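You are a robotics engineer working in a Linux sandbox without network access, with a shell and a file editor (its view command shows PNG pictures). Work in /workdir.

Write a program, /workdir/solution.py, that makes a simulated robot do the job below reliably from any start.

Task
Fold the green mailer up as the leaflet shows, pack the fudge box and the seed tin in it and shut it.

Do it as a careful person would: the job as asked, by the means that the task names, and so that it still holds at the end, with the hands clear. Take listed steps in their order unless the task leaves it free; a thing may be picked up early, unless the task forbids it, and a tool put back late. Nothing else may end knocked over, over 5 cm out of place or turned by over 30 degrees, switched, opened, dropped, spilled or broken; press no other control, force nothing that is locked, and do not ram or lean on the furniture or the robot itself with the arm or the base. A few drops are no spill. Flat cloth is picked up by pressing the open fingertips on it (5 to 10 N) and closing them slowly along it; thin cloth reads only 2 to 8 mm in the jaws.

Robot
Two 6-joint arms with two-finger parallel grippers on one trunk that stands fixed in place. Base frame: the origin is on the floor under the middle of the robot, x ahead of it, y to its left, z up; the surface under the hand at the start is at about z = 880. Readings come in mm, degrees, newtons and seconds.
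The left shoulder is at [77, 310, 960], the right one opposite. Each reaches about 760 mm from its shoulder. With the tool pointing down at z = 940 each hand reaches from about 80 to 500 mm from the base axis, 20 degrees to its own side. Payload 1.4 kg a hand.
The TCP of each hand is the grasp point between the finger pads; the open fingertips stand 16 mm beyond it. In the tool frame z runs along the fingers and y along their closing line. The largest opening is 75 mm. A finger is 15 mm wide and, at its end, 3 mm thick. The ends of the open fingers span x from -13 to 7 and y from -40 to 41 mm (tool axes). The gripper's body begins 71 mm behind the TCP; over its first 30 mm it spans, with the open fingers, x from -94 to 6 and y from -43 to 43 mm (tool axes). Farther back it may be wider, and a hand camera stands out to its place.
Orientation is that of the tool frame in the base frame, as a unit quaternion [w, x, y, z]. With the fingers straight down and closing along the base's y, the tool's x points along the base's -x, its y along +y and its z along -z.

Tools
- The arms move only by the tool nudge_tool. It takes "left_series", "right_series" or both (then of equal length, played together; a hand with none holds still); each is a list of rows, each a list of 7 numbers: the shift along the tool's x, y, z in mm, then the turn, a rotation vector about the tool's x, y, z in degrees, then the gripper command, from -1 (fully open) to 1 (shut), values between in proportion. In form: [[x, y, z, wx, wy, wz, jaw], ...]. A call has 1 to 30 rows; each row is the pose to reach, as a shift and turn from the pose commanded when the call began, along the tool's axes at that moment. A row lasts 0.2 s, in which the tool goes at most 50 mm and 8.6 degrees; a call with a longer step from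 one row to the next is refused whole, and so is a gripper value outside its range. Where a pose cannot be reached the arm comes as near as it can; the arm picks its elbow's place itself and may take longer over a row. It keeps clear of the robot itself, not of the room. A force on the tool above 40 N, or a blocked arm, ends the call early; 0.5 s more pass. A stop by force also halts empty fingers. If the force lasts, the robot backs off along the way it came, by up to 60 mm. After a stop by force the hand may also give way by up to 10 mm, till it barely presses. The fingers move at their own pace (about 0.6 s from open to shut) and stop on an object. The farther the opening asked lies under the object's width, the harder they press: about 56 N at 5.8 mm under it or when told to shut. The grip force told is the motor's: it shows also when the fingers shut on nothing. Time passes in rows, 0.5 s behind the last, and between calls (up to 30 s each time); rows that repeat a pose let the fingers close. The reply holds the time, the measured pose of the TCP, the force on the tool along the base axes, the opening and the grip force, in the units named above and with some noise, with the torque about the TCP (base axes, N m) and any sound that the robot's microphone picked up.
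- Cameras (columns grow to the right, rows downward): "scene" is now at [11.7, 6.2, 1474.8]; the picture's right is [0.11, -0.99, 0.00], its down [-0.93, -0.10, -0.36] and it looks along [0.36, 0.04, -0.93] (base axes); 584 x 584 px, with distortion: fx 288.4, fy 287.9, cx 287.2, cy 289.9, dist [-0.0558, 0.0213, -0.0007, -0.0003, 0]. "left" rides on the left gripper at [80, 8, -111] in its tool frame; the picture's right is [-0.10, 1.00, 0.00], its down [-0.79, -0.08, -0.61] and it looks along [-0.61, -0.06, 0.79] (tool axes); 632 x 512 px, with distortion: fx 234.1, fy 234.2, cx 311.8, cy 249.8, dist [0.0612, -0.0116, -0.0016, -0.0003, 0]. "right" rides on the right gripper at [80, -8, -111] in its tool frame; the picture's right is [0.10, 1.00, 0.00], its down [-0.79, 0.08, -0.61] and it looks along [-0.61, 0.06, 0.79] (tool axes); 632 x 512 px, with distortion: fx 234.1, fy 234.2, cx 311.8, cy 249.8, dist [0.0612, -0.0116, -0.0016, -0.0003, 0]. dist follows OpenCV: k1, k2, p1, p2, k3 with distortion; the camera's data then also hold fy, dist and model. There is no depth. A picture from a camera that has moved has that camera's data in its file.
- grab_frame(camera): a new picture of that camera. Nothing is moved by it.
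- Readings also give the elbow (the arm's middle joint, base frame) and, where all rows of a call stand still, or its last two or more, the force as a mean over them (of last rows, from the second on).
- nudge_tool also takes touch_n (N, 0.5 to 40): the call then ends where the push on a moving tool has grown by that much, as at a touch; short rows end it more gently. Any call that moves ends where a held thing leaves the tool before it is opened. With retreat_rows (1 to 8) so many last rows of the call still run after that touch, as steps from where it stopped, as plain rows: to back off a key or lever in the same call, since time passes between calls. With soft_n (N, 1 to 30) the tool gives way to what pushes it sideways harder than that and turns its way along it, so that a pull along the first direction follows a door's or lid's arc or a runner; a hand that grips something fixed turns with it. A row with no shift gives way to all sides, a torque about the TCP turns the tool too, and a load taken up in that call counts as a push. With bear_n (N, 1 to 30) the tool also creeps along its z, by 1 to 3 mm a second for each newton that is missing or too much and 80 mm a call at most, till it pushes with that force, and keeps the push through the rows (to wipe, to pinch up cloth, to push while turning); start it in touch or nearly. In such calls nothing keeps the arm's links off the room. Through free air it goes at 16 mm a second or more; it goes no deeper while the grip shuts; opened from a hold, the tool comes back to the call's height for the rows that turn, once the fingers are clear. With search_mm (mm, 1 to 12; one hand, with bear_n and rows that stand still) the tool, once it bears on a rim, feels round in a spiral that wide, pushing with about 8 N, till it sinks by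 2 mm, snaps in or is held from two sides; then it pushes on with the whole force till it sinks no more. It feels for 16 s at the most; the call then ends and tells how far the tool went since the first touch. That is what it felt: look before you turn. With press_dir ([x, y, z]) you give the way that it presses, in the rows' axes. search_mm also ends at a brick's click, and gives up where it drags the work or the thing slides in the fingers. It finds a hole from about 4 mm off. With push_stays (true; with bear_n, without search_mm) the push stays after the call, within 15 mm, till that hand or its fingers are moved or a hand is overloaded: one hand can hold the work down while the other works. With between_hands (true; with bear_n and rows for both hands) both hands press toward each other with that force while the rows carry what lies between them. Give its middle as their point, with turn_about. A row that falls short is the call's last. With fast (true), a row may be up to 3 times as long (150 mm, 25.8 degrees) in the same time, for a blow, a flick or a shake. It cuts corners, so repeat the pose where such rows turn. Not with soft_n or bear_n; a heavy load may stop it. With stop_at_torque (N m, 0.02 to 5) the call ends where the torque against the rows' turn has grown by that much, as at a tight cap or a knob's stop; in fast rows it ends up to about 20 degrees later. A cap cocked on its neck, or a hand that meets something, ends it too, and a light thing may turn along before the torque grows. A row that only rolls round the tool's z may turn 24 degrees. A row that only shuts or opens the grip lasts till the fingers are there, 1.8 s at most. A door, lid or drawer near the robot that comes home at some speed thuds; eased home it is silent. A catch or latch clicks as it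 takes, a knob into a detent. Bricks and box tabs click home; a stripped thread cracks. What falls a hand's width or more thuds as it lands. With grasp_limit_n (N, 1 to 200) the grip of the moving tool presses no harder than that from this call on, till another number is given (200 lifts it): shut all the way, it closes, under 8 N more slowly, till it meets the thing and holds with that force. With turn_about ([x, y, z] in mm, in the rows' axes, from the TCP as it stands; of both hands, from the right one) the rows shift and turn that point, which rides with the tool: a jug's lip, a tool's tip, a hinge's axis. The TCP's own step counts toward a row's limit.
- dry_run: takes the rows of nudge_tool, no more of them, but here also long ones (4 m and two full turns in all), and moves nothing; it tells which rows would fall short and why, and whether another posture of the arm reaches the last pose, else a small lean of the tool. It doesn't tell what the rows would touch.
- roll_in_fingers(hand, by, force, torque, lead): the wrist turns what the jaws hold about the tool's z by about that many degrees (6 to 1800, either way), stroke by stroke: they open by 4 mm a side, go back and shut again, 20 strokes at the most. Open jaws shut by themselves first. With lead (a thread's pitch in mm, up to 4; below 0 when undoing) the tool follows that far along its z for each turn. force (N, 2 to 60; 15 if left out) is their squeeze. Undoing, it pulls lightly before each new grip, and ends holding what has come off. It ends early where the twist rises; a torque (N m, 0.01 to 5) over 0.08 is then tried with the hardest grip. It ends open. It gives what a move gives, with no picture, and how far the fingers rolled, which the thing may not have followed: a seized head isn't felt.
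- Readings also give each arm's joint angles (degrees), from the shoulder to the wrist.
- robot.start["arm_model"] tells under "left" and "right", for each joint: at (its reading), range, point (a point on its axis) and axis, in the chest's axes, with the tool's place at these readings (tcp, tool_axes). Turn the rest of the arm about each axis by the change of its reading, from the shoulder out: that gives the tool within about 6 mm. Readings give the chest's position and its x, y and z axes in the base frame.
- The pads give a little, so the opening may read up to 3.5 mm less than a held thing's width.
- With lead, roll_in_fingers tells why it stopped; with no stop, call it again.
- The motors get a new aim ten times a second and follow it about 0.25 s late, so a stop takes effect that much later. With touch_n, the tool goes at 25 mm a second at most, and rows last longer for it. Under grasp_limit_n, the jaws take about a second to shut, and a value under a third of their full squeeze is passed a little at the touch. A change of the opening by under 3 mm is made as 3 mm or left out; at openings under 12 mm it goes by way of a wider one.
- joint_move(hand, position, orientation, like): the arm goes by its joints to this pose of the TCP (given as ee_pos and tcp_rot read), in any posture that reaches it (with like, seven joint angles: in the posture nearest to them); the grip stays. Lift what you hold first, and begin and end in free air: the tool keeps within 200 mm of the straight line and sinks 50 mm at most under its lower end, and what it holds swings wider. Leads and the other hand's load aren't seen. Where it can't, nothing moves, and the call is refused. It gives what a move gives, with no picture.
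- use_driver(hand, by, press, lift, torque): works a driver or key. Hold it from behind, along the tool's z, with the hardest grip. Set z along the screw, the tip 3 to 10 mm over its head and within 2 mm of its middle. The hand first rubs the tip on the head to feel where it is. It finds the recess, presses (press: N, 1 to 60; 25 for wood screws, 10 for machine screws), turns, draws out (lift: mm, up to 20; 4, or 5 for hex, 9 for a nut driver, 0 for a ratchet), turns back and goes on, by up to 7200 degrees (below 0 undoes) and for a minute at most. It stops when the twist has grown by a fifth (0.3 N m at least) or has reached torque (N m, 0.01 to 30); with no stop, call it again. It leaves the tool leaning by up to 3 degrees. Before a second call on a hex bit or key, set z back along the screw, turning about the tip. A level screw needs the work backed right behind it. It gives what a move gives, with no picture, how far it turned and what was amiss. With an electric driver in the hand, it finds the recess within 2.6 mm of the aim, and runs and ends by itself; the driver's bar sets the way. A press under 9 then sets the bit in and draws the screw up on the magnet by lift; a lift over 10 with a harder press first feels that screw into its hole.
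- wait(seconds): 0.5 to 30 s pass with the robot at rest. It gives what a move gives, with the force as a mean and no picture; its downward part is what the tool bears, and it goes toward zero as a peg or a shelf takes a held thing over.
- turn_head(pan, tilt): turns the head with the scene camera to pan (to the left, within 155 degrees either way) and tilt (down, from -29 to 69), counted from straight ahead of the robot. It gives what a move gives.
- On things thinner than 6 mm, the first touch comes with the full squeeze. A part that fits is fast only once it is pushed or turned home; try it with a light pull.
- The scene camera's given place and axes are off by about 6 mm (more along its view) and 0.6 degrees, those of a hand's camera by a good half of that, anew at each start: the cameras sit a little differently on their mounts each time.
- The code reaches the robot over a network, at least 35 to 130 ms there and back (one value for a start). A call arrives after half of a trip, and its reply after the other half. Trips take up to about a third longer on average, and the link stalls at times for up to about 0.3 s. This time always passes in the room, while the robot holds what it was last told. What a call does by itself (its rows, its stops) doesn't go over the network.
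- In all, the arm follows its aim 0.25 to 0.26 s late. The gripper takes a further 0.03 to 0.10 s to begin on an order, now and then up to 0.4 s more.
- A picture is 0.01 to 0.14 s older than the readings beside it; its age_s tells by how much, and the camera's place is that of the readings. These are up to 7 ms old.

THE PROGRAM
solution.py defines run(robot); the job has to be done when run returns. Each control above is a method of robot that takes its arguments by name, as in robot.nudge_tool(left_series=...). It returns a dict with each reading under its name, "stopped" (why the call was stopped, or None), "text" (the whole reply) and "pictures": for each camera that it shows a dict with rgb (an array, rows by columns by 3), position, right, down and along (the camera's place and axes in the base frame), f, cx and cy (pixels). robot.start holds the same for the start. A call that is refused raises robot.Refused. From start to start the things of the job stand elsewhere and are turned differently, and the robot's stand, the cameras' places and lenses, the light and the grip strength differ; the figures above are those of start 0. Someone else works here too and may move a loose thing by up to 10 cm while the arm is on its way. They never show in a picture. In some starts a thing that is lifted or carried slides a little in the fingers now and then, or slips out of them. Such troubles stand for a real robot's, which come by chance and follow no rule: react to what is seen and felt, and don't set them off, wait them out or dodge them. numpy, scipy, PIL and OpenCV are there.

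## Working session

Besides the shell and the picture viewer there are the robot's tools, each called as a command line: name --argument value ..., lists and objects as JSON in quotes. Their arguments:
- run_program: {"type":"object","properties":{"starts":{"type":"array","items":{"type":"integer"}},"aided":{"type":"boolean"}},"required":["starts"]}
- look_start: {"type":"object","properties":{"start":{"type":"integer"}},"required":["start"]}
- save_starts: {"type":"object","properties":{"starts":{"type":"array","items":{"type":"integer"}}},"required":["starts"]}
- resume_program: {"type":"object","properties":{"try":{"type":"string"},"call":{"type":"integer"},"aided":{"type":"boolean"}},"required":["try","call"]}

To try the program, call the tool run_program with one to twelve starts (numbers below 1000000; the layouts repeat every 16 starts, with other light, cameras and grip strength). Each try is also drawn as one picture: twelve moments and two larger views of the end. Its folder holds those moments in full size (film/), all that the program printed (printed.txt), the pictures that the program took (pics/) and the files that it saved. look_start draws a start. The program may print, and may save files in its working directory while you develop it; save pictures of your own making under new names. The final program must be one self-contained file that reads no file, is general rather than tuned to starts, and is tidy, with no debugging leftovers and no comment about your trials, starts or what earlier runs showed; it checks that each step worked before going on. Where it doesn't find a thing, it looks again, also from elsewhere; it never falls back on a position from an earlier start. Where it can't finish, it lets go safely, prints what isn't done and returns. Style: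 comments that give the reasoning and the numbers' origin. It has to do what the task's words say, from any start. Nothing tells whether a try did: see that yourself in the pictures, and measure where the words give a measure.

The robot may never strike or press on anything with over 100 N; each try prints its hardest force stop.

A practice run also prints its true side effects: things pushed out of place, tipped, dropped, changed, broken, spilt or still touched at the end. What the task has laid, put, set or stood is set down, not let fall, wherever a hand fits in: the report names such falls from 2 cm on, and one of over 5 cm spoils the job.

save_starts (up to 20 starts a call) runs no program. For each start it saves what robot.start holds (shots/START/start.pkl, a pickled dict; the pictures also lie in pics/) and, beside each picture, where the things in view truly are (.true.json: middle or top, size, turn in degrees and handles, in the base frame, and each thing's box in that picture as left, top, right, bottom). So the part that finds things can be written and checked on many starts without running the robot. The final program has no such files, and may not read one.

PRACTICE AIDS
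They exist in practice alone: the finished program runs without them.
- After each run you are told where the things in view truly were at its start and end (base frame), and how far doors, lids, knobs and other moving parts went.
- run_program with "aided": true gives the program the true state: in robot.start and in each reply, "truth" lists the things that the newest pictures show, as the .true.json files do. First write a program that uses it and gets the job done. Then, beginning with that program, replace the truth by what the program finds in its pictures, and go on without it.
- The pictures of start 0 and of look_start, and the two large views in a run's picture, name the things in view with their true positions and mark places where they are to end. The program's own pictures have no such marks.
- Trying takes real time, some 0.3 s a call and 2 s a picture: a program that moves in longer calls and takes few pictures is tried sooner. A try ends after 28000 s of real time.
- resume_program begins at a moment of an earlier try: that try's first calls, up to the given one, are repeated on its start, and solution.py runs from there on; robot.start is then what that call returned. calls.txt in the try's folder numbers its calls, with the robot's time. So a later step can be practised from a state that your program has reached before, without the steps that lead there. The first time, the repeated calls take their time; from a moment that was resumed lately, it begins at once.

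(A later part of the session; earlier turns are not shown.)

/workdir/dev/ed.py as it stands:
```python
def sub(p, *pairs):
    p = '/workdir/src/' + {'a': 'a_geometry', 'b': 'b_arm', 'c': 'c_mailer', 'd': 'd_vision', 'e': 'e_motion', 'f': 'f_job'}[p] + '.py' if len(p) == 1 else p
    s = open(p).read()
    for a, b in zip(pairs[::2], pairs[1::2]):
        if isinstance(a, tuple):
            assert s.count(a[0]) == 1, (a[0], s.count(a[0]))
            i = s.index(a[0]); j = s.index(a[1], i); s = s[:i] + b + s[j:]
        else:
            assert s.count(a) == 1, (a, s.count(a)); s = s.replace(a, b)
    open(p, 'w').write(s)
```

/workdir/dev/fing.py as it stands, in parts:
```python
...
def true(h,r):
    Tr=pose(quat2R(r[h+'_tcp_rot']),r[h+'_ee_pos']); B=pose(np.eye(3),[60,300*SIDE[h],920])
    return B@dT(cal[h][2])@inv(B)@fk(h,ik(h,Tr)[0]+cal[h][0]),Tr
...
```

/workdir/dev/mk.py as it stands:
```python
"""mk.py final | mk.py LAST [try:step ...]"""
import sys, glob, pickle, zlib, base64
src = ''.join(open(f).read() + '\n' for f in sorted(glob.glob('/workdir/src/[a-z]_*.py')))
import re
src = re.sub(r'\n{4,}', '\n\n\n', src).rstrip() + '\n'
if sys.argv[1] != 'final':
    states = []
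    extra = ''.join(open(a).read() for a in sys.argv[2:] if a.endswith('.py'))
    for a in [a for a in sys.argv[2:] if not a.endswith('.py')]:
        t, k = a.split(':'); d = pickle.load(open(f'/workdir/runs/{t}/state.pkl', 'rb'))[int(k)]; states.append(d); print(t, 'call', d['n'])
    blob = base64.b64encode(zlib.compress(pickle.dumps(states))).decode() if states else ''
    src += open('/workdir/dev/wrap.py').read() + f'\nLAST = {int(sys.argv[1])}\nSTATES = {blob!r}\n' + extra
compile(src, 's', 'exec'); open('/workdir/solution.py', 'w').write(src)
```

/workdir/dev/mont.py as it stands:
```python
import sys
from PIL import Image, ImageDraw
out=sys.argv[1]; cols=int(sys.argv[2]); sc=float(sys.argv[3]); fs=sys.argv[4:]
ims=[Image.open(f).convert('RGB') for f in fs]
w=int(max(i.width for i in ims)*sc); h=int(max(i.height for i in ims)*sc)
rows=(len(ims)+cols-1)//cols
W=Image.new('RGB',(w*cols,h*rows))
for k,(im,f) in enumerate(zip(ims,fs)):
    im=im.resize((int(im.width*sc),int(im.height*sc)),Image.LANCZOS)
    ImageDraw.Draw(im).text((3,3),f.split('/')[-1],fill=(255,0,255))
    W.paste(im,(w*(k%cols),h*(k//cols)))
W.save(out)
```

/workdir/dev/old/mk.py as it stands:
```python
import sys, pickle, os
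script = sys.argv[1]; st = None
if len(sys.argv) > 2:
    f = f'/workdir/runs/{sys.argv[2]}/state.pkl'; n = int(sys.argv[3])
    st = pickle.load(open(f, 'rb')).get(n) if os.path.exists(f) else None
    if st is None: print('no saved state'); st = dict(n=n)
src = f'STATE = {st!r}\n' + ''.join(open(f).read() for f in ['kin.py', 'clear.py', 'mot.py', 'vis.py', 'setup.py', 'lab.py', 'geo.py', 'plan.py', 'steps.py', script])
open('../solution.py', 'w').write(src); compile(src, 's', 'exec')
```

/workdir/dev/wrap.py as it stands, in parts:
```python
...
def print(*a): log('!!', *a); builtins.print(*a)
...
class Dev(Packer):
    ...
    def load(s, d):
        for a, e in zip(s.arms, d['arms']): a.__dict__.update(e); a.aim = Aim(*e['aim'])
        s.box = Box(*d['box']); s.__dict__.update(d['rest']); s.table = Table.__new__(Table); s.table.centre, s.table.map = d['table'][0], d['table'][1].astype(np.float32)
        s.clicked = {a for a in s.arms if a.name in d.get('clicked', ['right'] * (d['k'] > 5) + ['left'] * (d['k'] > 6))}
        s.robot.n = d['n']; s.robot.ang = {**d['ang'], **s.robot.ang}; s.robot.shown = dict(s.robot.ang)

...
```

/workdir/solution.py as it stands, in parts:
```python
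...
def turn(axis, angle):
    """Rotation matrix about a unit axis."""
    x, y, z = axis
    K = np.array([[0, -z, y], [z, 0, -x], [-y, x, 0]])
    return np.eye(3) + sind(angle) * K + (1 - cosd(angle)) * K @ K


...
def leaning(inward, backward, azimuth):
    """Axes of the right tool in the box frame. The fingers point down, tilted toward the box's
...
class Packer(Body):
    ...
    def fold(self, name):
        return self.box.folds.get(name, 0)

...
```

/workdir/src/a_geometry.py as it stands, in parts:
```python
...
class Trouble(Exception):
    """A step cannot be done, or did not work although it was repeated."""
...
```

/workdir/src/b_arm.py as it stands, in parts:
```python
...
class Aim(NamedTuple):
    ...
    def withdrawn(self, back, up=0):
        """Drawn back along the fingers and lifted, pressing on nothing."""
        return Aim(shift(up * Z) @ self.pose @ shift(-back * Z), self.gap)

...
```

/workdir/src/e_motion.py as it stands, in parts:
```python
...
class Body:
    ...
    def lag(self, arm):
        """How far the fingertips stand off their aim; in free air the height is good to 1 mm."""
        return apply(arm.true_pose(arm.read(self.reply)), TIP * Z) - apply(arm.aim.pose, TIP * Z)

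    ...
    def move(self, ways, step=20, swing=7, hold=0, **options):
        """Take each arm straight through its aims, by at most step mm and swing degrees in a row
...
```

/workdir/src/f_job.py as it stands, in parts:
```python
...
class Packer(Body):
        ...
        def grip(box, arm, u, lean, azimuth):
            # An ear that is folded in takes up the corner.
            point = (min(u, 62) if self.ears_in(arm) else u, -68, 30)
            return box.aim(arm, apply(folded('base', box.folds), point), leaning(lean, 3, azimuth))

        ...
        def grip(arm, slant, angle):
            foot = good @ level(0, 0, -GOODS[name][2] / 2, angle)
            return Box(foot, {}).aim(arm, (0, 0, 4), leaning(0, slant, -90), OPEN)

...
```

```bash
cd /workdir/dev; export OMP_NUM_THREADS=1; cat > e_.py <<'EOF'
from ed import sub
sub('f', '''        self.move({arm: [grip(*how)]}, step=15, hold=1)
        if self.lag(arm)[2] > 9:
            raise Trouble(f'a finger has come down on the {name}')
''', '''        for above in (7, 0):  # halfway down its sides first, so as not to press hard on its top
            self.move({arm: [grip(*how).withdrawn(0, above)]}, step=15, hold=1)
            if self.lag(arm)[2] > 6:
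                raise Trouble(f'a finger has come down on the {name}')
''')
EOF
python3 e_.py; ls ../runs | grep -E "start(9|25|41|57|105|121)$"; python3 - <<'EOF'
import json,glob
for st in (9,):
    tr=json.load(open(glob.glob(f'/workdir/shots/{st}/pics/*scene.true.json')[0])); tr=tr if isinstance(tr,list) else tr['things']
    for t in tr:
        if 'green mailer ' not in t['name'] or 'leaf' in t['name']: print({k:v for k,v in t.items() if k!='box'})
EOF
cat map9.py | head -40; python3 mont.py /tmp/v.png 2 1.4 $(ls ../runs/090_start121/pics/*scene.png | head -2)
```

```text
079_start105
080_start9
087_start9
090_start121
{'name': 'green mailer', 'centre': [213.0, 495.0, 741.0], 'size': [216.0, 133.0, 3.0], 'yaw': -12.0, 'tilt': 0, 'foot_top_z': [740.0, 743.0]}
{'name': 'fudge box', 'centre': [468.0, 237.0, 759.0], 'size': [105.0, 50.0, 20.0], 'yaw': -25.0, 'tilt': 0, 'foot_top_z': [749.0, 769.0]}
{'name': 'seed tin', 'centre': [421.0, 148.0, 758.0], 'size': [80.0, 52.0, 19.0], 'yaw': -32.0, 'tilt': 0, 'foot_top_z': [749.0, 768.0]}
exec(open('core.py').read())
def topmap(v,c=np.array([330,380,741.]),n=520,cell=1.25):
    im=np.clip(v.from_above(v.rgb,c,cell,n),0,255).astype(np.uint8)
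    im=np.ascontiguousarray(im.transpose(1,0,2)[::-1,::-1])
    def px(x,y): return int(n-(y-c[1])/cell), int(n-(x-c[0])/cell)
    for x in range(-300,1000,100):
        cv2.line(im,px(x,-400),px(x,1100),(255,255,255) if x else (255,0,0),1); cv2.putText(im,str(x),(2,px(x,0)[1]-2),0,.4,(255,255,0),1)
    for y in range(-200,1100,100):
        cv2.line(im,px(-450,y),px(1050,y),(255,255,255) if y else (255,0,0),1); cv2.putText(im,str(y),(px(0,y)[0]+2,2*n-5),0,.4,(255,255,0),1)
    cv2.polylines(im,[np.array([px(*q) for q in ((-81,-420),(145,-420),(145,420),(-81,420))])],True,(255,0,255),1)
    return im,px
def draw(im,px,b,col=(0,255,255)):
    for F,p in zip(b.frames(),PANELS.values()): cv2.polylines(im,[np.array([px(*q[:2]) for q in apply(F,p.corners)])],True,col,1)
if __name__=='__main__':
    v=View(pic('/workdir/runs/087_start9/pics/008_scene.png'),find_tints(start_of(9)['pictures'])['scene']); b=Box(level(213,495,740,-12),{})
    for f in ('006','008'):
        w=View(pic(f'/workdir/runs/087_start9/pics/{f}_scene.png')); r=search_box(w,Box(level(400,150,740,-90),{}),400,np.arange(-180,180,5),cell=8); s,g=search_box(w,r[1],20,np.arange(-4,5),cell=3); print(r[0],s,g.pose[:3,3],yaw_of(g.pose))
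    fit_box([v],b,(0,0,0),{},(6,.6),(14,10,6,4,3,3))
    im,px=topmap(v); draw(im,px,b); draw(im,px,Box(level(410,150,740,-82),{}),(0,0,255))
    for r in (200,400,600): cv2.circle(im,px(60,300),int(r/1.25),(255,0,0),1)
    Image.fromarray(im).save('/tmp/v.png')
```

View /tmp/v.png

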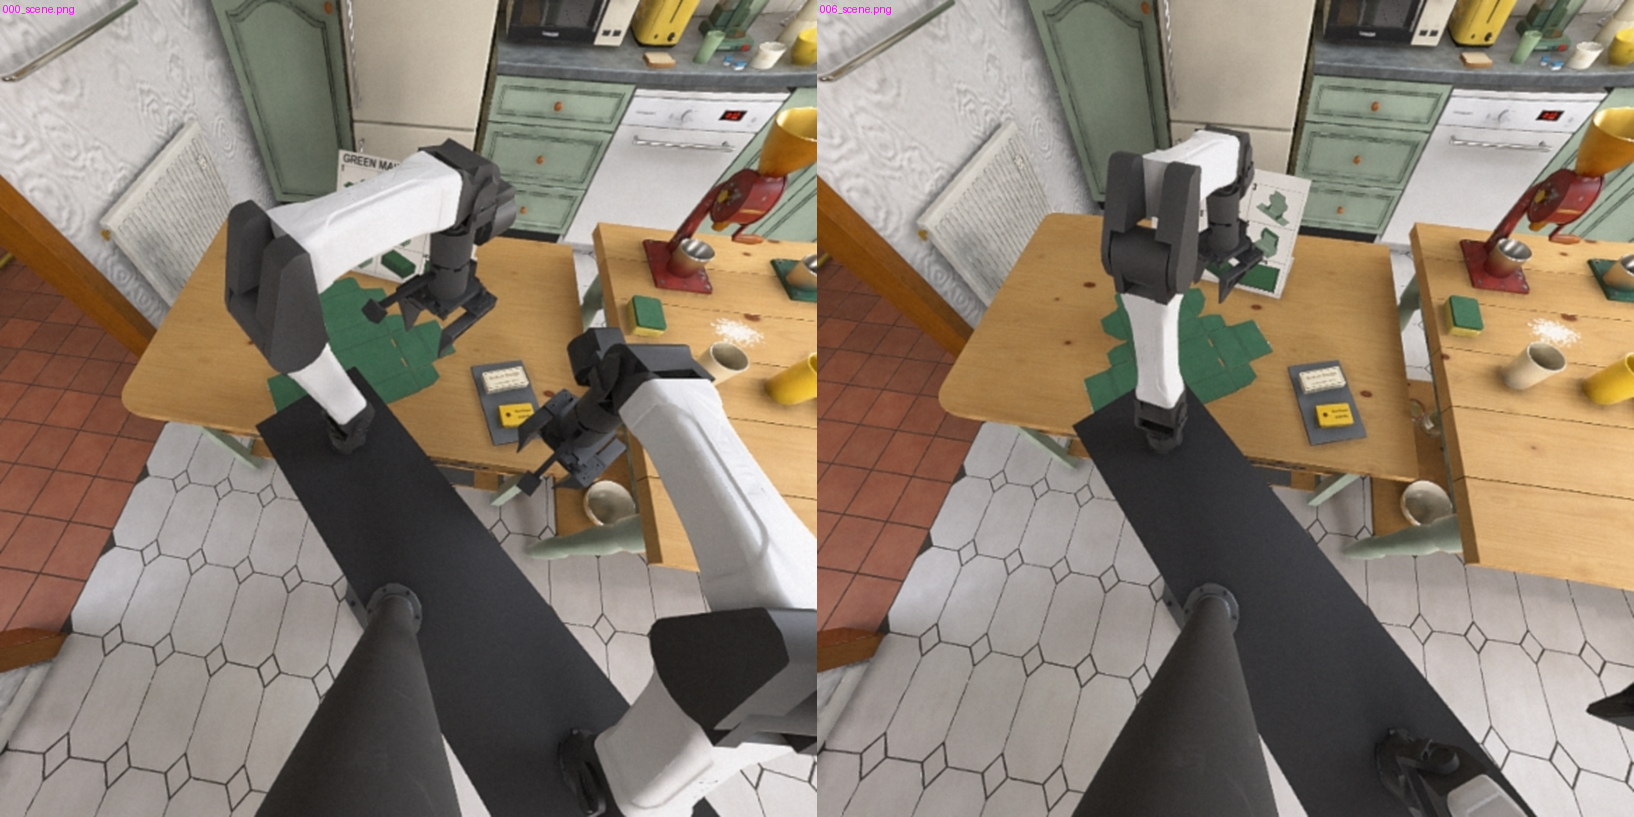

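```bash
cd /workdir; cat src/d_vision.py
```

```text
# ------------------------------------------------------------------------------------ vision

# Without the camera's colour cast, (G - R) / (G + R + 20) is about 0.2 on the card, -0.11 on the
# wood and 0 on the robot, in light and in shade. So no edge between card and wood is the robot's.
GREEN, WOOD = 0.08, -0.045


def camera_pose(picture):
    axes = np.array([picture['right'], picture['down'], picture['along']], float).T
    return pose(Rotation.from_matrix(axes).as_matrix(), picture['position'])


class View:
    """A picture and the pose of the camera that took it."""

    def __init__(self, picture, tint=1):
        self.rgb = (picture['rgb'] / tint).astype(np.float32)
        self.pose = camera_pose(picture)
        self.focal = np.array([picture['f'], picture['fy']])
        self.centre = np.array([picture['cx'], picture['cy']])
        self.lens = picture['dist']
        red, green, _ = np.moveaxis(self.rgb, 2, 0)
        self.green = gaussian_filter((green - red) / (green + red + 20), 0.6)
        self.votes = (self.green > GREEN).astype(np.float32) - (self.green < WOOD)
        # Without the pixels next to an edge, a fit that is a hair off costs nothing.
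        self.sure = np.trunc(cv2.blur(self.votes, (3, 3)) * 1.01)

    def project(self, points, camera=None):
        c = apply(inv(self.pose if camera is None else camera), points)
        depth = np.maximum(c[..., 2], 20)
        x, y = c[..., 0] / depth, c[..., 1] / depth
        k1, k2, p1, p2, k3 = self.lens
        r2 = np.minimum(x * x + y * y, 4)  # the polynomial folds back outside the picture
        radial = 1 + r2 * (k1 + r2 * (k2 + r2 * k3))
        return self.centre + self.focal * np.stack(
            [x * radial + 2 * p1 * x * y + p2 * (r2 + 2 * x * x),
             y * radial + p1 * (r2 + 2 * y * y) + 2 * p2 * x * y], -1)

    def from_above(self, image, centre, cell, count):
        """An image of this view as it falls on the level plane through centre (rows along y)."""
        steps = np.arange(-count, count + 1) * cell
        x, y = np.meshgrid(steps, steps)
        pixels = self.project(centre + np.stack([x, y, 0 * x], -1)).astype(np.float32)
        return cv2.remap(image, pixels[..., 0], pixels[..., 1], cv2.INTER_LINEAR)

    def goods(self, spot, light=1):
        """Masks of the goods. Comparing with the wood round a spot on the table takes out light
        and colour cast. The cream carton is 1.7 times as bluish as the wood and as bright; the
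        grey board is bluer and darker. The tin is yellower and, but for glare, less bluish.
        light is the least share of the table's light that falls on them."""
        around = self.from_above(self.rgb, spot, 8, 30)
        wood = np.median(around[self.from_above(self.green, spot, 8, 30) < WOOD], axis=0)
        red, _, blue = np.moveaxis((self.rgb + 1) / wood, 2, 0)
        bluish, yellow = blue / red, (self.rgb[..., 1] - self.rgb[..., 2]) / (wood[1] - wood[2])
        # The blurred rim of the board has the carton's colour too, but it is thin.
        pale = binary_opening((bluish > 1.4) & (red > 0.42 * light * bluish), np.ones((3, 3)))
        yellow = (yellow > 1.45 * bluish) & (self.green < 0.03)
        # Glare makes the tin's lid as pale as the carton, but its sides stay yellow.
        blobs = cv2.connectedComponents(cv2.dilate((pale | yellow).astype(np.uint8), None))[1]
        glare = (np.bincount(blobs[yellow], minlength=blobs.max() + 1)
                 > 0.1 * np.bincount(blobs.ravel()))[blobs] & pale
        return {'fudge box': pale & ~glare, 'seed tin': yellow | glare}

    def wood(self, spot):
        return (self.green < WOOD) & ~np.any(list(self.goods(spot).values()), axis=0)

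    def mask(self, box):
        mask = np.zeros(self.green.shape, np.uint8)
        for frame, panel in zip(box.frames(), PANELS.values()):
            rim = self.project(apply(frame, panel.rim))
            cv2.fillPoly(mask, [np.round(rim * 8).astype(np.int32)], 1, shift=3)
        return mask

    def agreement(self, box):
        """Green pixels less wood pixels inside the box's outline, as square mm at its distance."""
        scale = np.linalg.norm(box.pose[:3, 3] - self.pose[:3, 3]) / self.focal[0]
        return float(self.sure[self.mask(box) > 0].sum()) * scale**2

    def outline(self, box, reach):
        """Match the box's outline with steps from green to wood within reach pixels of it.
        Returns, for each match, its panel, its point on it, the pixel and the normal there."""
        rows = []
        for k, (frame, panel) in enumerate(zip(box.frames(), PANELS.values())):
            # Cut edges are brown, so the green ends at the rim of the face that the camera sees.
            facing = np.sign(apply(inv(frame), self.pose[:3, 3])[2] - CARD / 2)
            rim = panel.rim + facing * CARD / 2 * Z
            pixel = self.project(apply(frame, rim))
            along = self.project(apply(frame, rim + panel.along)) - pixel
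            normal = facing * along[:, ::-1] * [-1, 1]
            normal /= np.linalg.norm(normal, axis=1, keepdims=True) + 1e-9
            ahead = apply(inv(self.pose) @ frame, rim)[:, 2] > 40
            rows.append(np.column_stack([np.full(len(rim), k), rim, pixel, normal])[ahead])
        rows = np.vstack(rows)

        def scan(image, rows, steps, **options):
            at = rows[:, None, 4:6] + rows[:, None, 6:] * steps[:, None]
            return map_coordinates(image, [at[..., 1], at[..., 0]], **options)

        covered = scan(self.mask(box), rows, np.array([-3, 2.5, 4.5]), order=0, cval=2)
        rows = rows[(covered == [1, 0, 0]).all(1)]
        steps = np.arange(-reach - 3, reach + 3.1, 0.5)
        g = scan(self.green, rows, steps, order=1)
        is_edge = (g[:, :-12] > GREEN) & (np.minimum(g[:, 12:], g[:, 9:-3]) < WOOD)
        drop, steps = (g[:, 4:-8] - g[:, 8:-4]) * is_edge, steps[6:-6]
        best = (drop * (1 - 0.3 * np.abs(steps) / reach)).argmax(1)
        # The middle of the drop, to a fraction of a pixel.
        weight = np.maximum(drop - drop[np.arange(len(rows)), best, None] / 2, 0)
        weight *= np.abs(steps - steps[best, None]) < 2
        found = (drop.max(1) > 0.05) & (best > 0) & (best < len(steps) - 1)
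        rows, weight = rows[found], weight[found]
        pixel = rows[:, 4:6] + rows[:, 6:] * (weight @ steps / weight.sum(1))[:, None]
        return rows[:, 0].astype(int), rows[:, 1:4], pixel, rows[:, 6:]


def find_tints(pictures):
    """Each camera's colour cast, from a grey part of the robot that it always has in view: the
    shoulder plate, or the gripper's body at the bottom of the picture."""
    scene = View(pictures['scene'])
    greys = {'scene': scene.from_above(scene.rgb, np.array([90, 0, 893]), 3, 12),
             **{hand: pictures[hand]['rgb'][385:500, 235:385] for hand in ('left', 'right')}}
    return {camera: (grey.mean((0, 1)) + 1) / (grey.mean() + 1) for camera, grey in greys.items()}


def search(view, votes, start, faces, half, angles, cell, sides=(), weights=(1, 0)):
    """Slide a thing from the pose start by up to half mm and turn it by each angle, for the best
    match of its faces with the votes (1 on it, -1 beside it). weights: how much the faces count,
    and how much that which shows of the sides. Returns score and pose."""
    def silhouette(faces):
        shape = np.zeros((2 * size + 1,) * 2, np.uint8)
        for face in faces:
            rays = apply(trial, face) - eye
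            cast = eye + rays * (centre[2] - eye[2]) / rays[:, 2:] - centre
            cv2.fillPoly(shape, [np.round((cast[:, :2] / cell + size) * 8).astype(np.int32)], 1,
                         shift=3)
        return shape.astype(np.float32)

    eye, centre = view.pose[:3, 3], start[:3, 3]
    size, extra = int(1.2 * np.abs(np.vstack(faces)).max() / cell) + 12, int(half / cell)
    seen = view.from_above(votes.astype(np.float32), centre, cell, size + extra)
    best = (-1, start)
    for angle in angles:
        trial = start @ level(0, 0, 0, angle)
        shape = silhouette(faces)
        whole = np.maximum(shape, silhouette(sides))
        beside = cv2.dilate(whole, np.ones((11, 11))) - whole
        template = weights[0] * shape + weights[1] * (whole - shape) - beside
        scores = cv2.matchTemplate(seen, template, cv2.TM_CCORR) / np.abs(template).sum()
        _, score, _, (i, j) = cv2.minMaxLoc(scores)
        if score > best[0]:
            best = (score, shift([(i - extra) * cell, (j - extra) * cell, 0]) @ trial)
    return best


def search_box(view, box, half, angles, cell=5):
    faces = [apply(folded(name, box.folds), panel.corners) for name, panel in PANELS.items()]
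    score, found = search(view, view.votes, box.pose, faces, half, angles, cell)
    return score, Box(found, box.folds)


def fit_box(views, box, slide, bends, slack, reaches=(12, 8, 5, 3, 3)):
    """Fit the box's outline to the views. slide (mm, mm, degrees), bends (degrees, by crease) and
    slack (mm, degrees) say how far box, creases and cameras may be from where they are thought
    to be. The views' poses are corrected in place. Returns the box, the number of matches and the
    covariance of the last camera's pose."""
    names = list(bends)
    spread = np.concatenate([slide, list(bends.values()), np.tile(np.repeat(slack, 3), len(views))])
    cameras = [view.pose for view in views]
    x = np.zeros(len(spread))

    def unpack(x):
        p = x * spread
        folds = {name: box.folds.get(name, 0) + d for name, d in zip(names, p[3:])}
        nudges = p[3 + len(names):].reshape(-1, 6)
        return box.slid(*p[:3]).bent(folds), [C @ from_six(d) for C, d in zip(cameras, nudges)]

    def misses(x):
        trial, poses = unpack(x)
        frames = np.array(trial.frames())
        out = []
        for view, camera, (panel, point, pixel, normal) in zip(views, poses, matches):
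            points = np.einsum('nij,nj->ni', frames[panel, :3, :3], point) + frames[panel, :3, 3]
            out.append(((view.project(points, camera) - pixel) * normal).sum(1))
        return np.concatenate(out)

    fitted = box
    for reach in reaches:
        matches = [view.outline(fitted, reach) for view in views]
        miss = misses(x)
        slopes = np.column_stack([(misses(x + 1e-3 * e) - miss) / 1e-3 for e in np.eye(len(x))])
        step = np.zeros(len(x))
        for _ in range(6):
            # Neighbouring matches err together, so each counts as good to 1.5 pixels only.
            weight = 1 / (1 + ((miss + slopes @ step) / (reach / 4))**2) / 1.5**2
            information = (slopes.T * weight) @ slopes + np.eye(len(x))
            step = -np.linalg.solve(information, (slopes.T * weight) @ miss + x)
        x += step
        fitted, poses = unpack(x)
        for view, camera in zip(views, poses):
            view.pose = camera
    covariance = np.linalg.inv(information) * np.outer(spread, spread)
    return fitted, int((np.abs(misses(x)) < 1.5).sum()), covariance[-6:, -6:]


def track(views, box, guesses):
    """The box as the views (the scene's first) show it now. guesses are sets of fold angles that
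    it may have come to, the likeliest first. Each is fitted, and the best fit counts."""
    spans = {name: [folds.get(name, 0) for folds in guesses] for name in PANELS}
    spans = {name: (min(span), max(span)) for name, span in spans.items() if np.ptp(span) > 0}
    bends = {name: 8 if name in spans else 2.5 for name in PANELS}
    cameras = [view.pose for view in views]

    def fit(trial):
        for view, camera in zip(views, cameras):
            view.pose = camera
        lying = {'base': 0} if trial.folds.get('base', 0) < 3 else {}
        return fit_box(views, trial.bent(lying), (8, 8, 3), {**bends, **lying}, (1, 0.15))[0]

    def score(trial, guess):
        # Where the pictures are silent, 3 square mm a degree decide for the guess.
        return (sum(view.agreement(trial) for view in views)
                - 3 * sum(abs(trial.folds.get(name, 0) - guess.get(name, 0)) for name in spans))

    fits = []
    for guess in guesses:
        trial = Box(box.pose, guess)
        # It normally moves by a few mm, but someone may have pushed it by up to 100 mm.
        here = search_box(views[0], trial, 5, [0])[0]
        elsewhere, found = search_box(views[0], trial, 120, np.arange(-24, 25, 4))
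        trial = fit(found if elsewhere > here + 0.06 else trial)
        if spans:
            for name, (low, high) in spans.items():
                angles = [trial.folds[name], *np.arange(low - 6, high + 19, 4)]
                trial = max((trial.bent({name: angle}) for angle in angles),
                            key=lambda trial: score(trial, guess))
            trial = fit(trial)
        fits.append((score(trial, guess) - 400 * len(fits), trial))
    return max(fits, key=lambda fit: fit[0])[1]


GOODS = {'fudge box': np.array([105, 50, 20]), 'seed tin': np.array([80, 52, 19])}
BOARD = 9  # height of the board that the goods lie on
MIDDLE = level(430, -50, 0, 0)  # the middle of what the hands reach on the table
SQUARE = np.array([(1, 1), (-1, 1), (-1, -1), (1, -1)])


def find_good(view, name, near, half, light=1):
    """The pose of a good's middle, at the height of the pose near and within half mm of it."""
    own = view.goods(near[:3, 3], light)[name].astype(np.uint8)
    # The print on the lids is some 4 mm wide; fill it in.
    pixel = np.linalg.norm(near[:3, 3] - view.pose[:3, 3]) / view.focal[0]
    blot = int(6 / pixel) // 2 * 2 + 3
    votes = 2.0 * cv2.morphologyEx(own, cv2.MORPH_CLOSE, np.ones((blot, blot))) - 1
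    *sides, top = [np.insert(SQUARE, axis, end, axis=1) * GOODS[name] / 2
                   for axis in range(3) for end in (-1, 1)]
    # The sides may lie in deep shade, and from afar they are blurred. But seen from near by, a
    # sheen on the tin's lid may look like wood, so then its sides count for more.
    weights = (0.5, 1) if name == 'seed tin' and pixel < 1.5 else (1, 0)
    rough = search(view, votes, near, [top], half, np.arange(-90, 90, 10), 4, sides, weights)[1]
    score, found = search(view, votes, rough, [top], 9, np.arange(-9, 10, 1.5), 1.5, sides, weights)
    return found if score > 0.5 else None


class Table:
    """Where the table top is bare or lies under the mailer, as the scene camera shows it."""

    CELL, COUNT = 4, 180

    def __init__(self, view, box):
        self.centre = box.pose[:3, 3]
        bare = view.from_above(view.wood(self.centre) | view.mask(box), self.centre, self.CELL,
                               self.COUNT)
        # Knots in the wood and blurred edges are narrower than any thing.
        bare = cv2.morphologyEx(bare, cv2.MORPH_CLOSE, np.ones((5, 5)))
        # The robot's shoulder plate hides what is nearer than x = 225. Nothing stands there.
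        bare[:, :self.COUNT + int((225 - self.centre[0]) / self.CELL)] = 1
        self.map = cv2.distanceTransform(bare, cv2.DIST_L2, 5) * self.CELL

    def room(self, points):
        """The least distance from these points to another thing or to the table's edge."""
        cells = (points - self.centre)[:, 1::-1] / self.CELL + self.COUNT
        return map_coordinates(self.map, cells.T, order=1).min()


FINGERTIPS = np.array([[5.9, -39.4, 15], [5.9, 39.4, 15]])  # the open tips as the camera sees them


def find_fingertips(views, mount):
    """Pixels of the two tips: what stays grey in all views while the table behind it changes."""
    colour = np.mean([np.abs(view.rgb[..., 1] - view.rgb[..., 0]) for view in views], 0)
    tips = []
    for guess in views[0].project(FINGERTIPS, mount):
        left, top = np.round(guess).astype(int) - 16
        patch = cv2.resize(colour[top:top + 33, left:left + 33], None, fx=4, fy=4)
        grey = patch < np.percentile(patch, [5, 70]).mean()
        labels = cv2.connectedComponents(grey.astype(np.uint8))[1]
        ys, xs = np.nonzero(labels == np.bincount(labels[grey]).argmax())
        tips.append([left + (xs[ys < ys.min() + 8].mean() + 0.5) / 4 - 0.5,
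                     top + ys.min() / 4 - 0.5])
    return np.array(tips)


def sight(arm, view, read, box):
    """Where a hand's camera sees the blank, and the weight of that. None if it shows too little."""
    guess = view.pose = arm.true_camera(read)
    found = search_box(view, box, 70, np.arange(-8, 9, 2), cell=4)[1]
    fits = []
    for view.pose in (box.pose @ inv(found.pose) @ guess, guess):
        _, count, covariance = fit_box([view], box, (0, 0, 0), {}, (15, 4), (14, 8, 4, 3, 3))
        fits.append((count, view.pose, covariance))
    count, camera, covariance = max(fits, key=lambda fit: fit[0])
    # No arm model is better than about 0.5 mm and 0.1 degrees.
    weight = np.linalg.cholesky(np.linalg.inv(covariance + np.diag(np.repeat([0.5, 0.1], 3)**2))).T
    return (inv(camera) @ box.pose, weight) if count > 90 else None


def calibrate(shots, box):
    """Find each arm's errors from its camera's views of the flat blank and of its own fingertips.
    shots maps an arm to its views. Returns the blank as both arms together place it, or None."""
    tips = {arm: find_fingertips(views, arm.mount) for arm, views in shots.items()}
    reads = {view: (arm, view.pose) for arm, views in shots.items() for view in views}
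    sightings = {}

    def misses(x):
        out = [x]
        for arm, errors in zip(shots, x[4:].reshape(-1, 15)):
            arm.errors = errors * arm.SPREAD
            seen = shots[arm][0].project(FINGERTIPS, arm.mount @ from_six(arm.errors[9:]))
            out.append((seen - tips[arm]).ravel() / 0.5)
        for view, (blank_in_camera, weight) in sightings.items():
            arm, read = reads[view]
            out.append(weight @ to_six(blank_in_camera @ inv(blank(x)) @ arm.true_camera(read)))
        return np.concatenate(out)

    def blank(x):
        return box.pose @ level(*x[:4] * [30, 30, 30, 5])

    x = np.zeros(4 + 15 * len(shots))
    # A view at a flat angle may fit only once the others have told roughly where it was taken.
    for _ in range(2):
        for view, (arm, read) in reads.items():
            if view not in sightings and (seen := sight(arm, view, read, Box(blank(x), {}))):
                sightings[view] = seen
        x = least_squares(misses, x, loss='soft_l1', f_scale=2).x
        misses(x)  # leaves the best errors in the arms
    if any(sum(view in sightings for view in views) < 3 for views in shots.values()):
        misses(0 * x)
        return None
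    return Box(blank(x), {})
```

```bash
cd /workdir; sed -n '/def take_flap/,/def lid_edges_in/p' src/f_job.py; grep -nE "start [0-9]|layout|trial|earlier run|try " src/*.py
```

```text
    def take_flap(self):
        """The left hand holds the lid by the tuck flap."""
        def grip(lean):
            tilt = self.fold('back') + self.fold('lid') + self.fold('flap') - 90
            return self.aim(self.left, self.on_panel('flap', {}, 60, 286.5),
                            turn(U, max(tilt, -3)) @ leaning(lean, 0, 0))

        lean = self.choose((50, 70, 30), lambda lean: [
            {self.left: grip(lean).withdrawn(back)} for back in (0, 60)], ample=2)
        self.approach({self.left: lambda: grip(lean).withdrawn(60).opened(50)})
        self.pinch(self.left, grip(lean))

    def fold_flap(self):
        """One left finger pushes the flap over, till the other comes down behind the lid and the
        jaws can squeeze the two together. The right hand, which holds the lid, bears the push.
        So as to twist that grip little, the finger pushes high up and near the middle."""
        left, right, held, bent = self.left, self.right, self.right.aim, self.fold('flap')

        def jaws(angle, gap=58, force=0, radius=48):
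            tilt = turn(U, self.fold('back') + self.fold('lid') - 90)
            axes = tilt @ leaning(65, 10, 180)
            # The finger's lower corner, which does the pushing, is 6 mm under its middle.
            finger = self.on_panel('flap', {'flap': angle}, 18, 261.5 + radius, -3) + 6 * Z
            return self.aim(left, finger - gap / 2 * axes[:, 1], axes, gap,
                            -force * (turn(U, angle) @ tilt)[:, 1])

        self.travel(left, jaws(-28, radius=100))
        self.expect({'flap': 65})
        self.move({left: [jaws(-28)]})
        # The flap goes no further than 115 degrees.
        for angle, gap in ((8, 58), (32, 58), (55, 58), (90, 58), (108, 54), (120, 45)):
            push = jaws(angle, gap, 5 * (angle > bent))
            bracing = held.pressing(-push.force * [1, 1, 0] * (angle < 90))
            self.move({left: [push], right: [bracing]})
            if self.lag(left)[2] > 15:
                raise Trouble('the flap does not give way')
        self.move({left: [left.aim]}, hold=5)
        self.move({left: [jaws(105, 62), jaws(80, 62), jaws(55, 62), jaws(40, 62, radius=85)]})

    def fork(self, arm, u, inside, gap=62, lid=None):
        """The aim of jaws that reach over the lid's edge from the side."""
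        lid = self.fold('lid') if lid is None else lid
        posture = (75, 0, 180) if arm is self.right else (55, 0, 0)
        return self.aim(arm, self.on_panel('lid', {'lid': lid}, u, 193.5, inside),
                        turn(U, self.fold('back') + lid - 90) @ leaning(*posture), gap)

    def take_wing(self, arm):
        """The open jaws come from behind the wing and slide over the lid's edge, which wedges the
        wing in; shut, they press it flat against the lid."""
        for behind in (56, 68):
            self.approach({arm: lambda: self.fork(arm, 180, -behind)})
            self.expect({arm.name + ' wing': 170})
            self.move({arm: [self.fork(arm, *at) for at in ((140, -behind), (130, -10), (100, 8))]},
                      step=18)
            self.move({arm: [self.fork(arm, 68, 8)]}, step=12)
            self.move({arm: [self.fork(arm, 68, 2, 0)]}, hold=3)
            if 4 < self.width(arm) < 10:  # two layers of card read 6
                return
            self.leave_wing(arm)
        raise Trouble(f'the {arm.name} hand has missed the wing')

    def leave_wing(self, arm):
        """Pressed flat for some seconds, the wing springs back to about 100 degrees."""
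        self.expect({arm.name + ' wing': 100})
        self.move({arm: [self.fork(arm, *at) for at in [(68, 2)] * 3 + [(110, 8), (160, 0)]]},
                  step=16)

    def fold_lid_edges(self):
        left, right = self.left, self.right

        def holding(lid):
            return self.fork(right, 68, 2, 0, lid)

        def swing(lid, hold=0):
            angles = np.linspace(self.fold('lid'), lid, 7)[1:]
            self.move({right: [holding(angle) for angle in angles]}, hold=hold)
            self.expect({'lid': lid})

        self.slide_tray(0, (20, 4))
        self.take_flap()
        self.take_wing(right)
        self.release(left)
        if self.fold('lid') > 8:  # as an earlier go leaves it, and then the hands would meet
            swing(0)
        # Seen edge-on and against the leaflet, the held lid is misjudged by up to 7 degrees.
        upright = {name: self.fold(name) for name in ('back', 'lid')}
        self.take_wing(left)
        self.expect(upright)
        self.move({left: [left.aim]}, hold=15)
        self.leave_wing(left)
        self.fold_flap()
        # A push on the upright lid would only slide the mailer. Held as it is now, the lid can be
        # swung forward, and then keeps a slant on which a finger can bear down.
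        most = self.choose((55, 50, 45, 40), lambda lid: [{right: holding(lid)}], 0, 1)
        swing(most, hold=6)
        swing(0.6 * most - 6)
        self.leave_wing(right)

    def lid_edges_in(self):
src/d_vision.py:131:            rays = apply(trial, face) - eye
src/d_vision.py:142:        trial = start @ level(0, 0, 0, angle)
src/d_vision.py:150:            best = (score, shift([(i - extra) * cell, (j - extra) * cell, 0]) @ trial)
src/d_vision.py:177:        trial, poses = unpack(x)
src/d_vision.py:178:        frames = np.array(trial.frames())
src/d_vision.py:212:    def fit(trial):
src/d_vision.py:215:        lying = {'base': 0} if trial.folds.get('base', 0) < 3 else {}
src/d_vision.py:216:        return fit_box(views, trial.bent(lying), (8, 8, 3), {**bends, **lying}, (1, 0.15))[0]
src/d_vision.py:218:    def score(trial, guess):
src/d_vision.py:220:        return (sum(view.agreement(trial) for view in views)
src/d_vision.py:221:                - 3 * sum(abs(trial.folds.get(name, 0) - guess.get(name, 0)) for name in spans))
src/d_vision.py:225:        trial = Box(box.pose, guess)
src/d_vision.py:227:        here = search_box(views[0], trial, 5, [0])[0]
src/d_vision.py:228:        elsewhere, found = search_box(views[0], trial, 120, np.arange(-24, 25, 4))
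src/d_vision.py:229:        trial = fit(found if elsewhere > here + 0.06 else trial)
src/d_vision.py:232:                angles = [trial.folds[name], *np.arange(low - 6, high + 19, 4)]
src/d_vision.py:233:                trial = max((trial.bent({name: angle}) for angle in angles),
src/d_vision.py:234:                            key=lambda trial: score(trial, guess))
src/d_vision.py:235:            trial = fit(trial)
src/d_vision.py:236:        fits.append((score(trial, guess) - 400 * len(fits), trial))
src/e_motion.py:32:            trial = [arm.solve(shift(d) @ between(*ends, s))[0] for s, d in zip(shares, detours)]
src/e_motion.py:37:            trial = via + (shake if k % 2 else straighter) * rng.choice([0, .5, 1], size=(3, 1))
src/e_motion.py:38:        cost, short, via = min((cost, short, via), judge(np.clip(trial, arm.LOW + 4, arm.HIGH - 4)),
```

```bash
cd /workdir/dev; export OMP_NUM_THREADS=1 OPENBLAS_NUM_THREADS=1; cat > e_.py <<'EOF'
from ed import sub
sub('f', '''        def grip(lean):
            tilt = self.fold('back') + self.fold('lid') + self.fold('flap') - 90
''', '''        def grip(lean):
            # Tilted back by more, the hand would be out of reach; the crease gives instead.
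            tilt = max(self.fold('back') + self.fold('lid') + self.fold('flap') - 90, -3)
''', "turn(U, max(tilt, -3)) @ leaning(lean, 0, 0))", "turn(U, tilt) @ leaning(lean, 0, 0))",
'''        # The flap goes no further than 115 degrees.
''', '''        # The flap goes no further than 115 degrees. Till the finger meets it, the bracing would
        # only slide the mailer, so the push begins where it stands.
''', '''        wing in; shut, they press it flat against the lid."""
''', '''        wing in; shut, they press it flat against the lid. The near finger passes 25 mm behind the
        lid, or 37 after a miss, since the wing's tip may lean back by 10."""
''', "        if self.fold('lid') > 8:  # as an earlier go leaves it, and then the hands would meet\n",
"        if self.fold('lid') > 8:  # if the step is repeated; at a slant the hands would meet\n")
EOF
python3 e_.py; python3 mk.py final; awk 'length > 100 {print FILENAME": "FNR}' ../solution.py; diff old/cand_095.py ../solution.py; cp ../solution.py old/cand_096.py; rm -rf old/src_096; cp -r ../src old/src_096
```

```text
1617,1619c1617,1620
<         self.move({arm: [grip(*how)]}, step=15, hold=1)
<         if self.lag(arm)[2] > 9:
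<             raise Trouble(f'a finger has come down on the {name}')
---
>         for above in (7, 0):  # halfway down its sides first, so as not to press hard on its top
>             self.move({arm: [grip(*how).withdrawn(0, above)]}, step=15, hold=1)
>             if self.lag(arm)[2] > 6:
>                 raise Trouble(f'a finger has come down on the {name}')
1654c1655,1656
<             tilt = self.fold('back') + self.fold('lid') + self.fold('flap') - 90
---
>             # Tilted back by more, the hand would be out of reach; the crease gives instead.
>             tilt = max(self.fold('back') + self.fold('lid') + self.fold('flap') - 90, -3)
1656c1658
<                             turn(U, max(tilt, -3)) @ leaning(lean, 0, 0))
---
>                             turn(U, tilt) @ leaning(lean, 0, 0))
1680c1682,1683
<         # The flap goes no further than 115 degrees.
---
>         # The flap goes no further than 115 degrees. Till the finger meets it, the bracing would
>         # only slide the mailer, so the push begins where it stands.
1699c1702,1703
<         wing in; shut, they press it flat against the lid."""
---
>         wing in; shut, they press it flat against the lid. The near finger passes 25 mm behind the
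>         lid, or 37 after a miss, since the wing's tip may lean back by 10."""
1733c1737
<         if self.fold('lid') > 8:  # as an earlier go leaves it, and then the hands would meet
---
>         if self.fold('lid') > 8:  # if the step is repeated; at a slant the hands would meet
```

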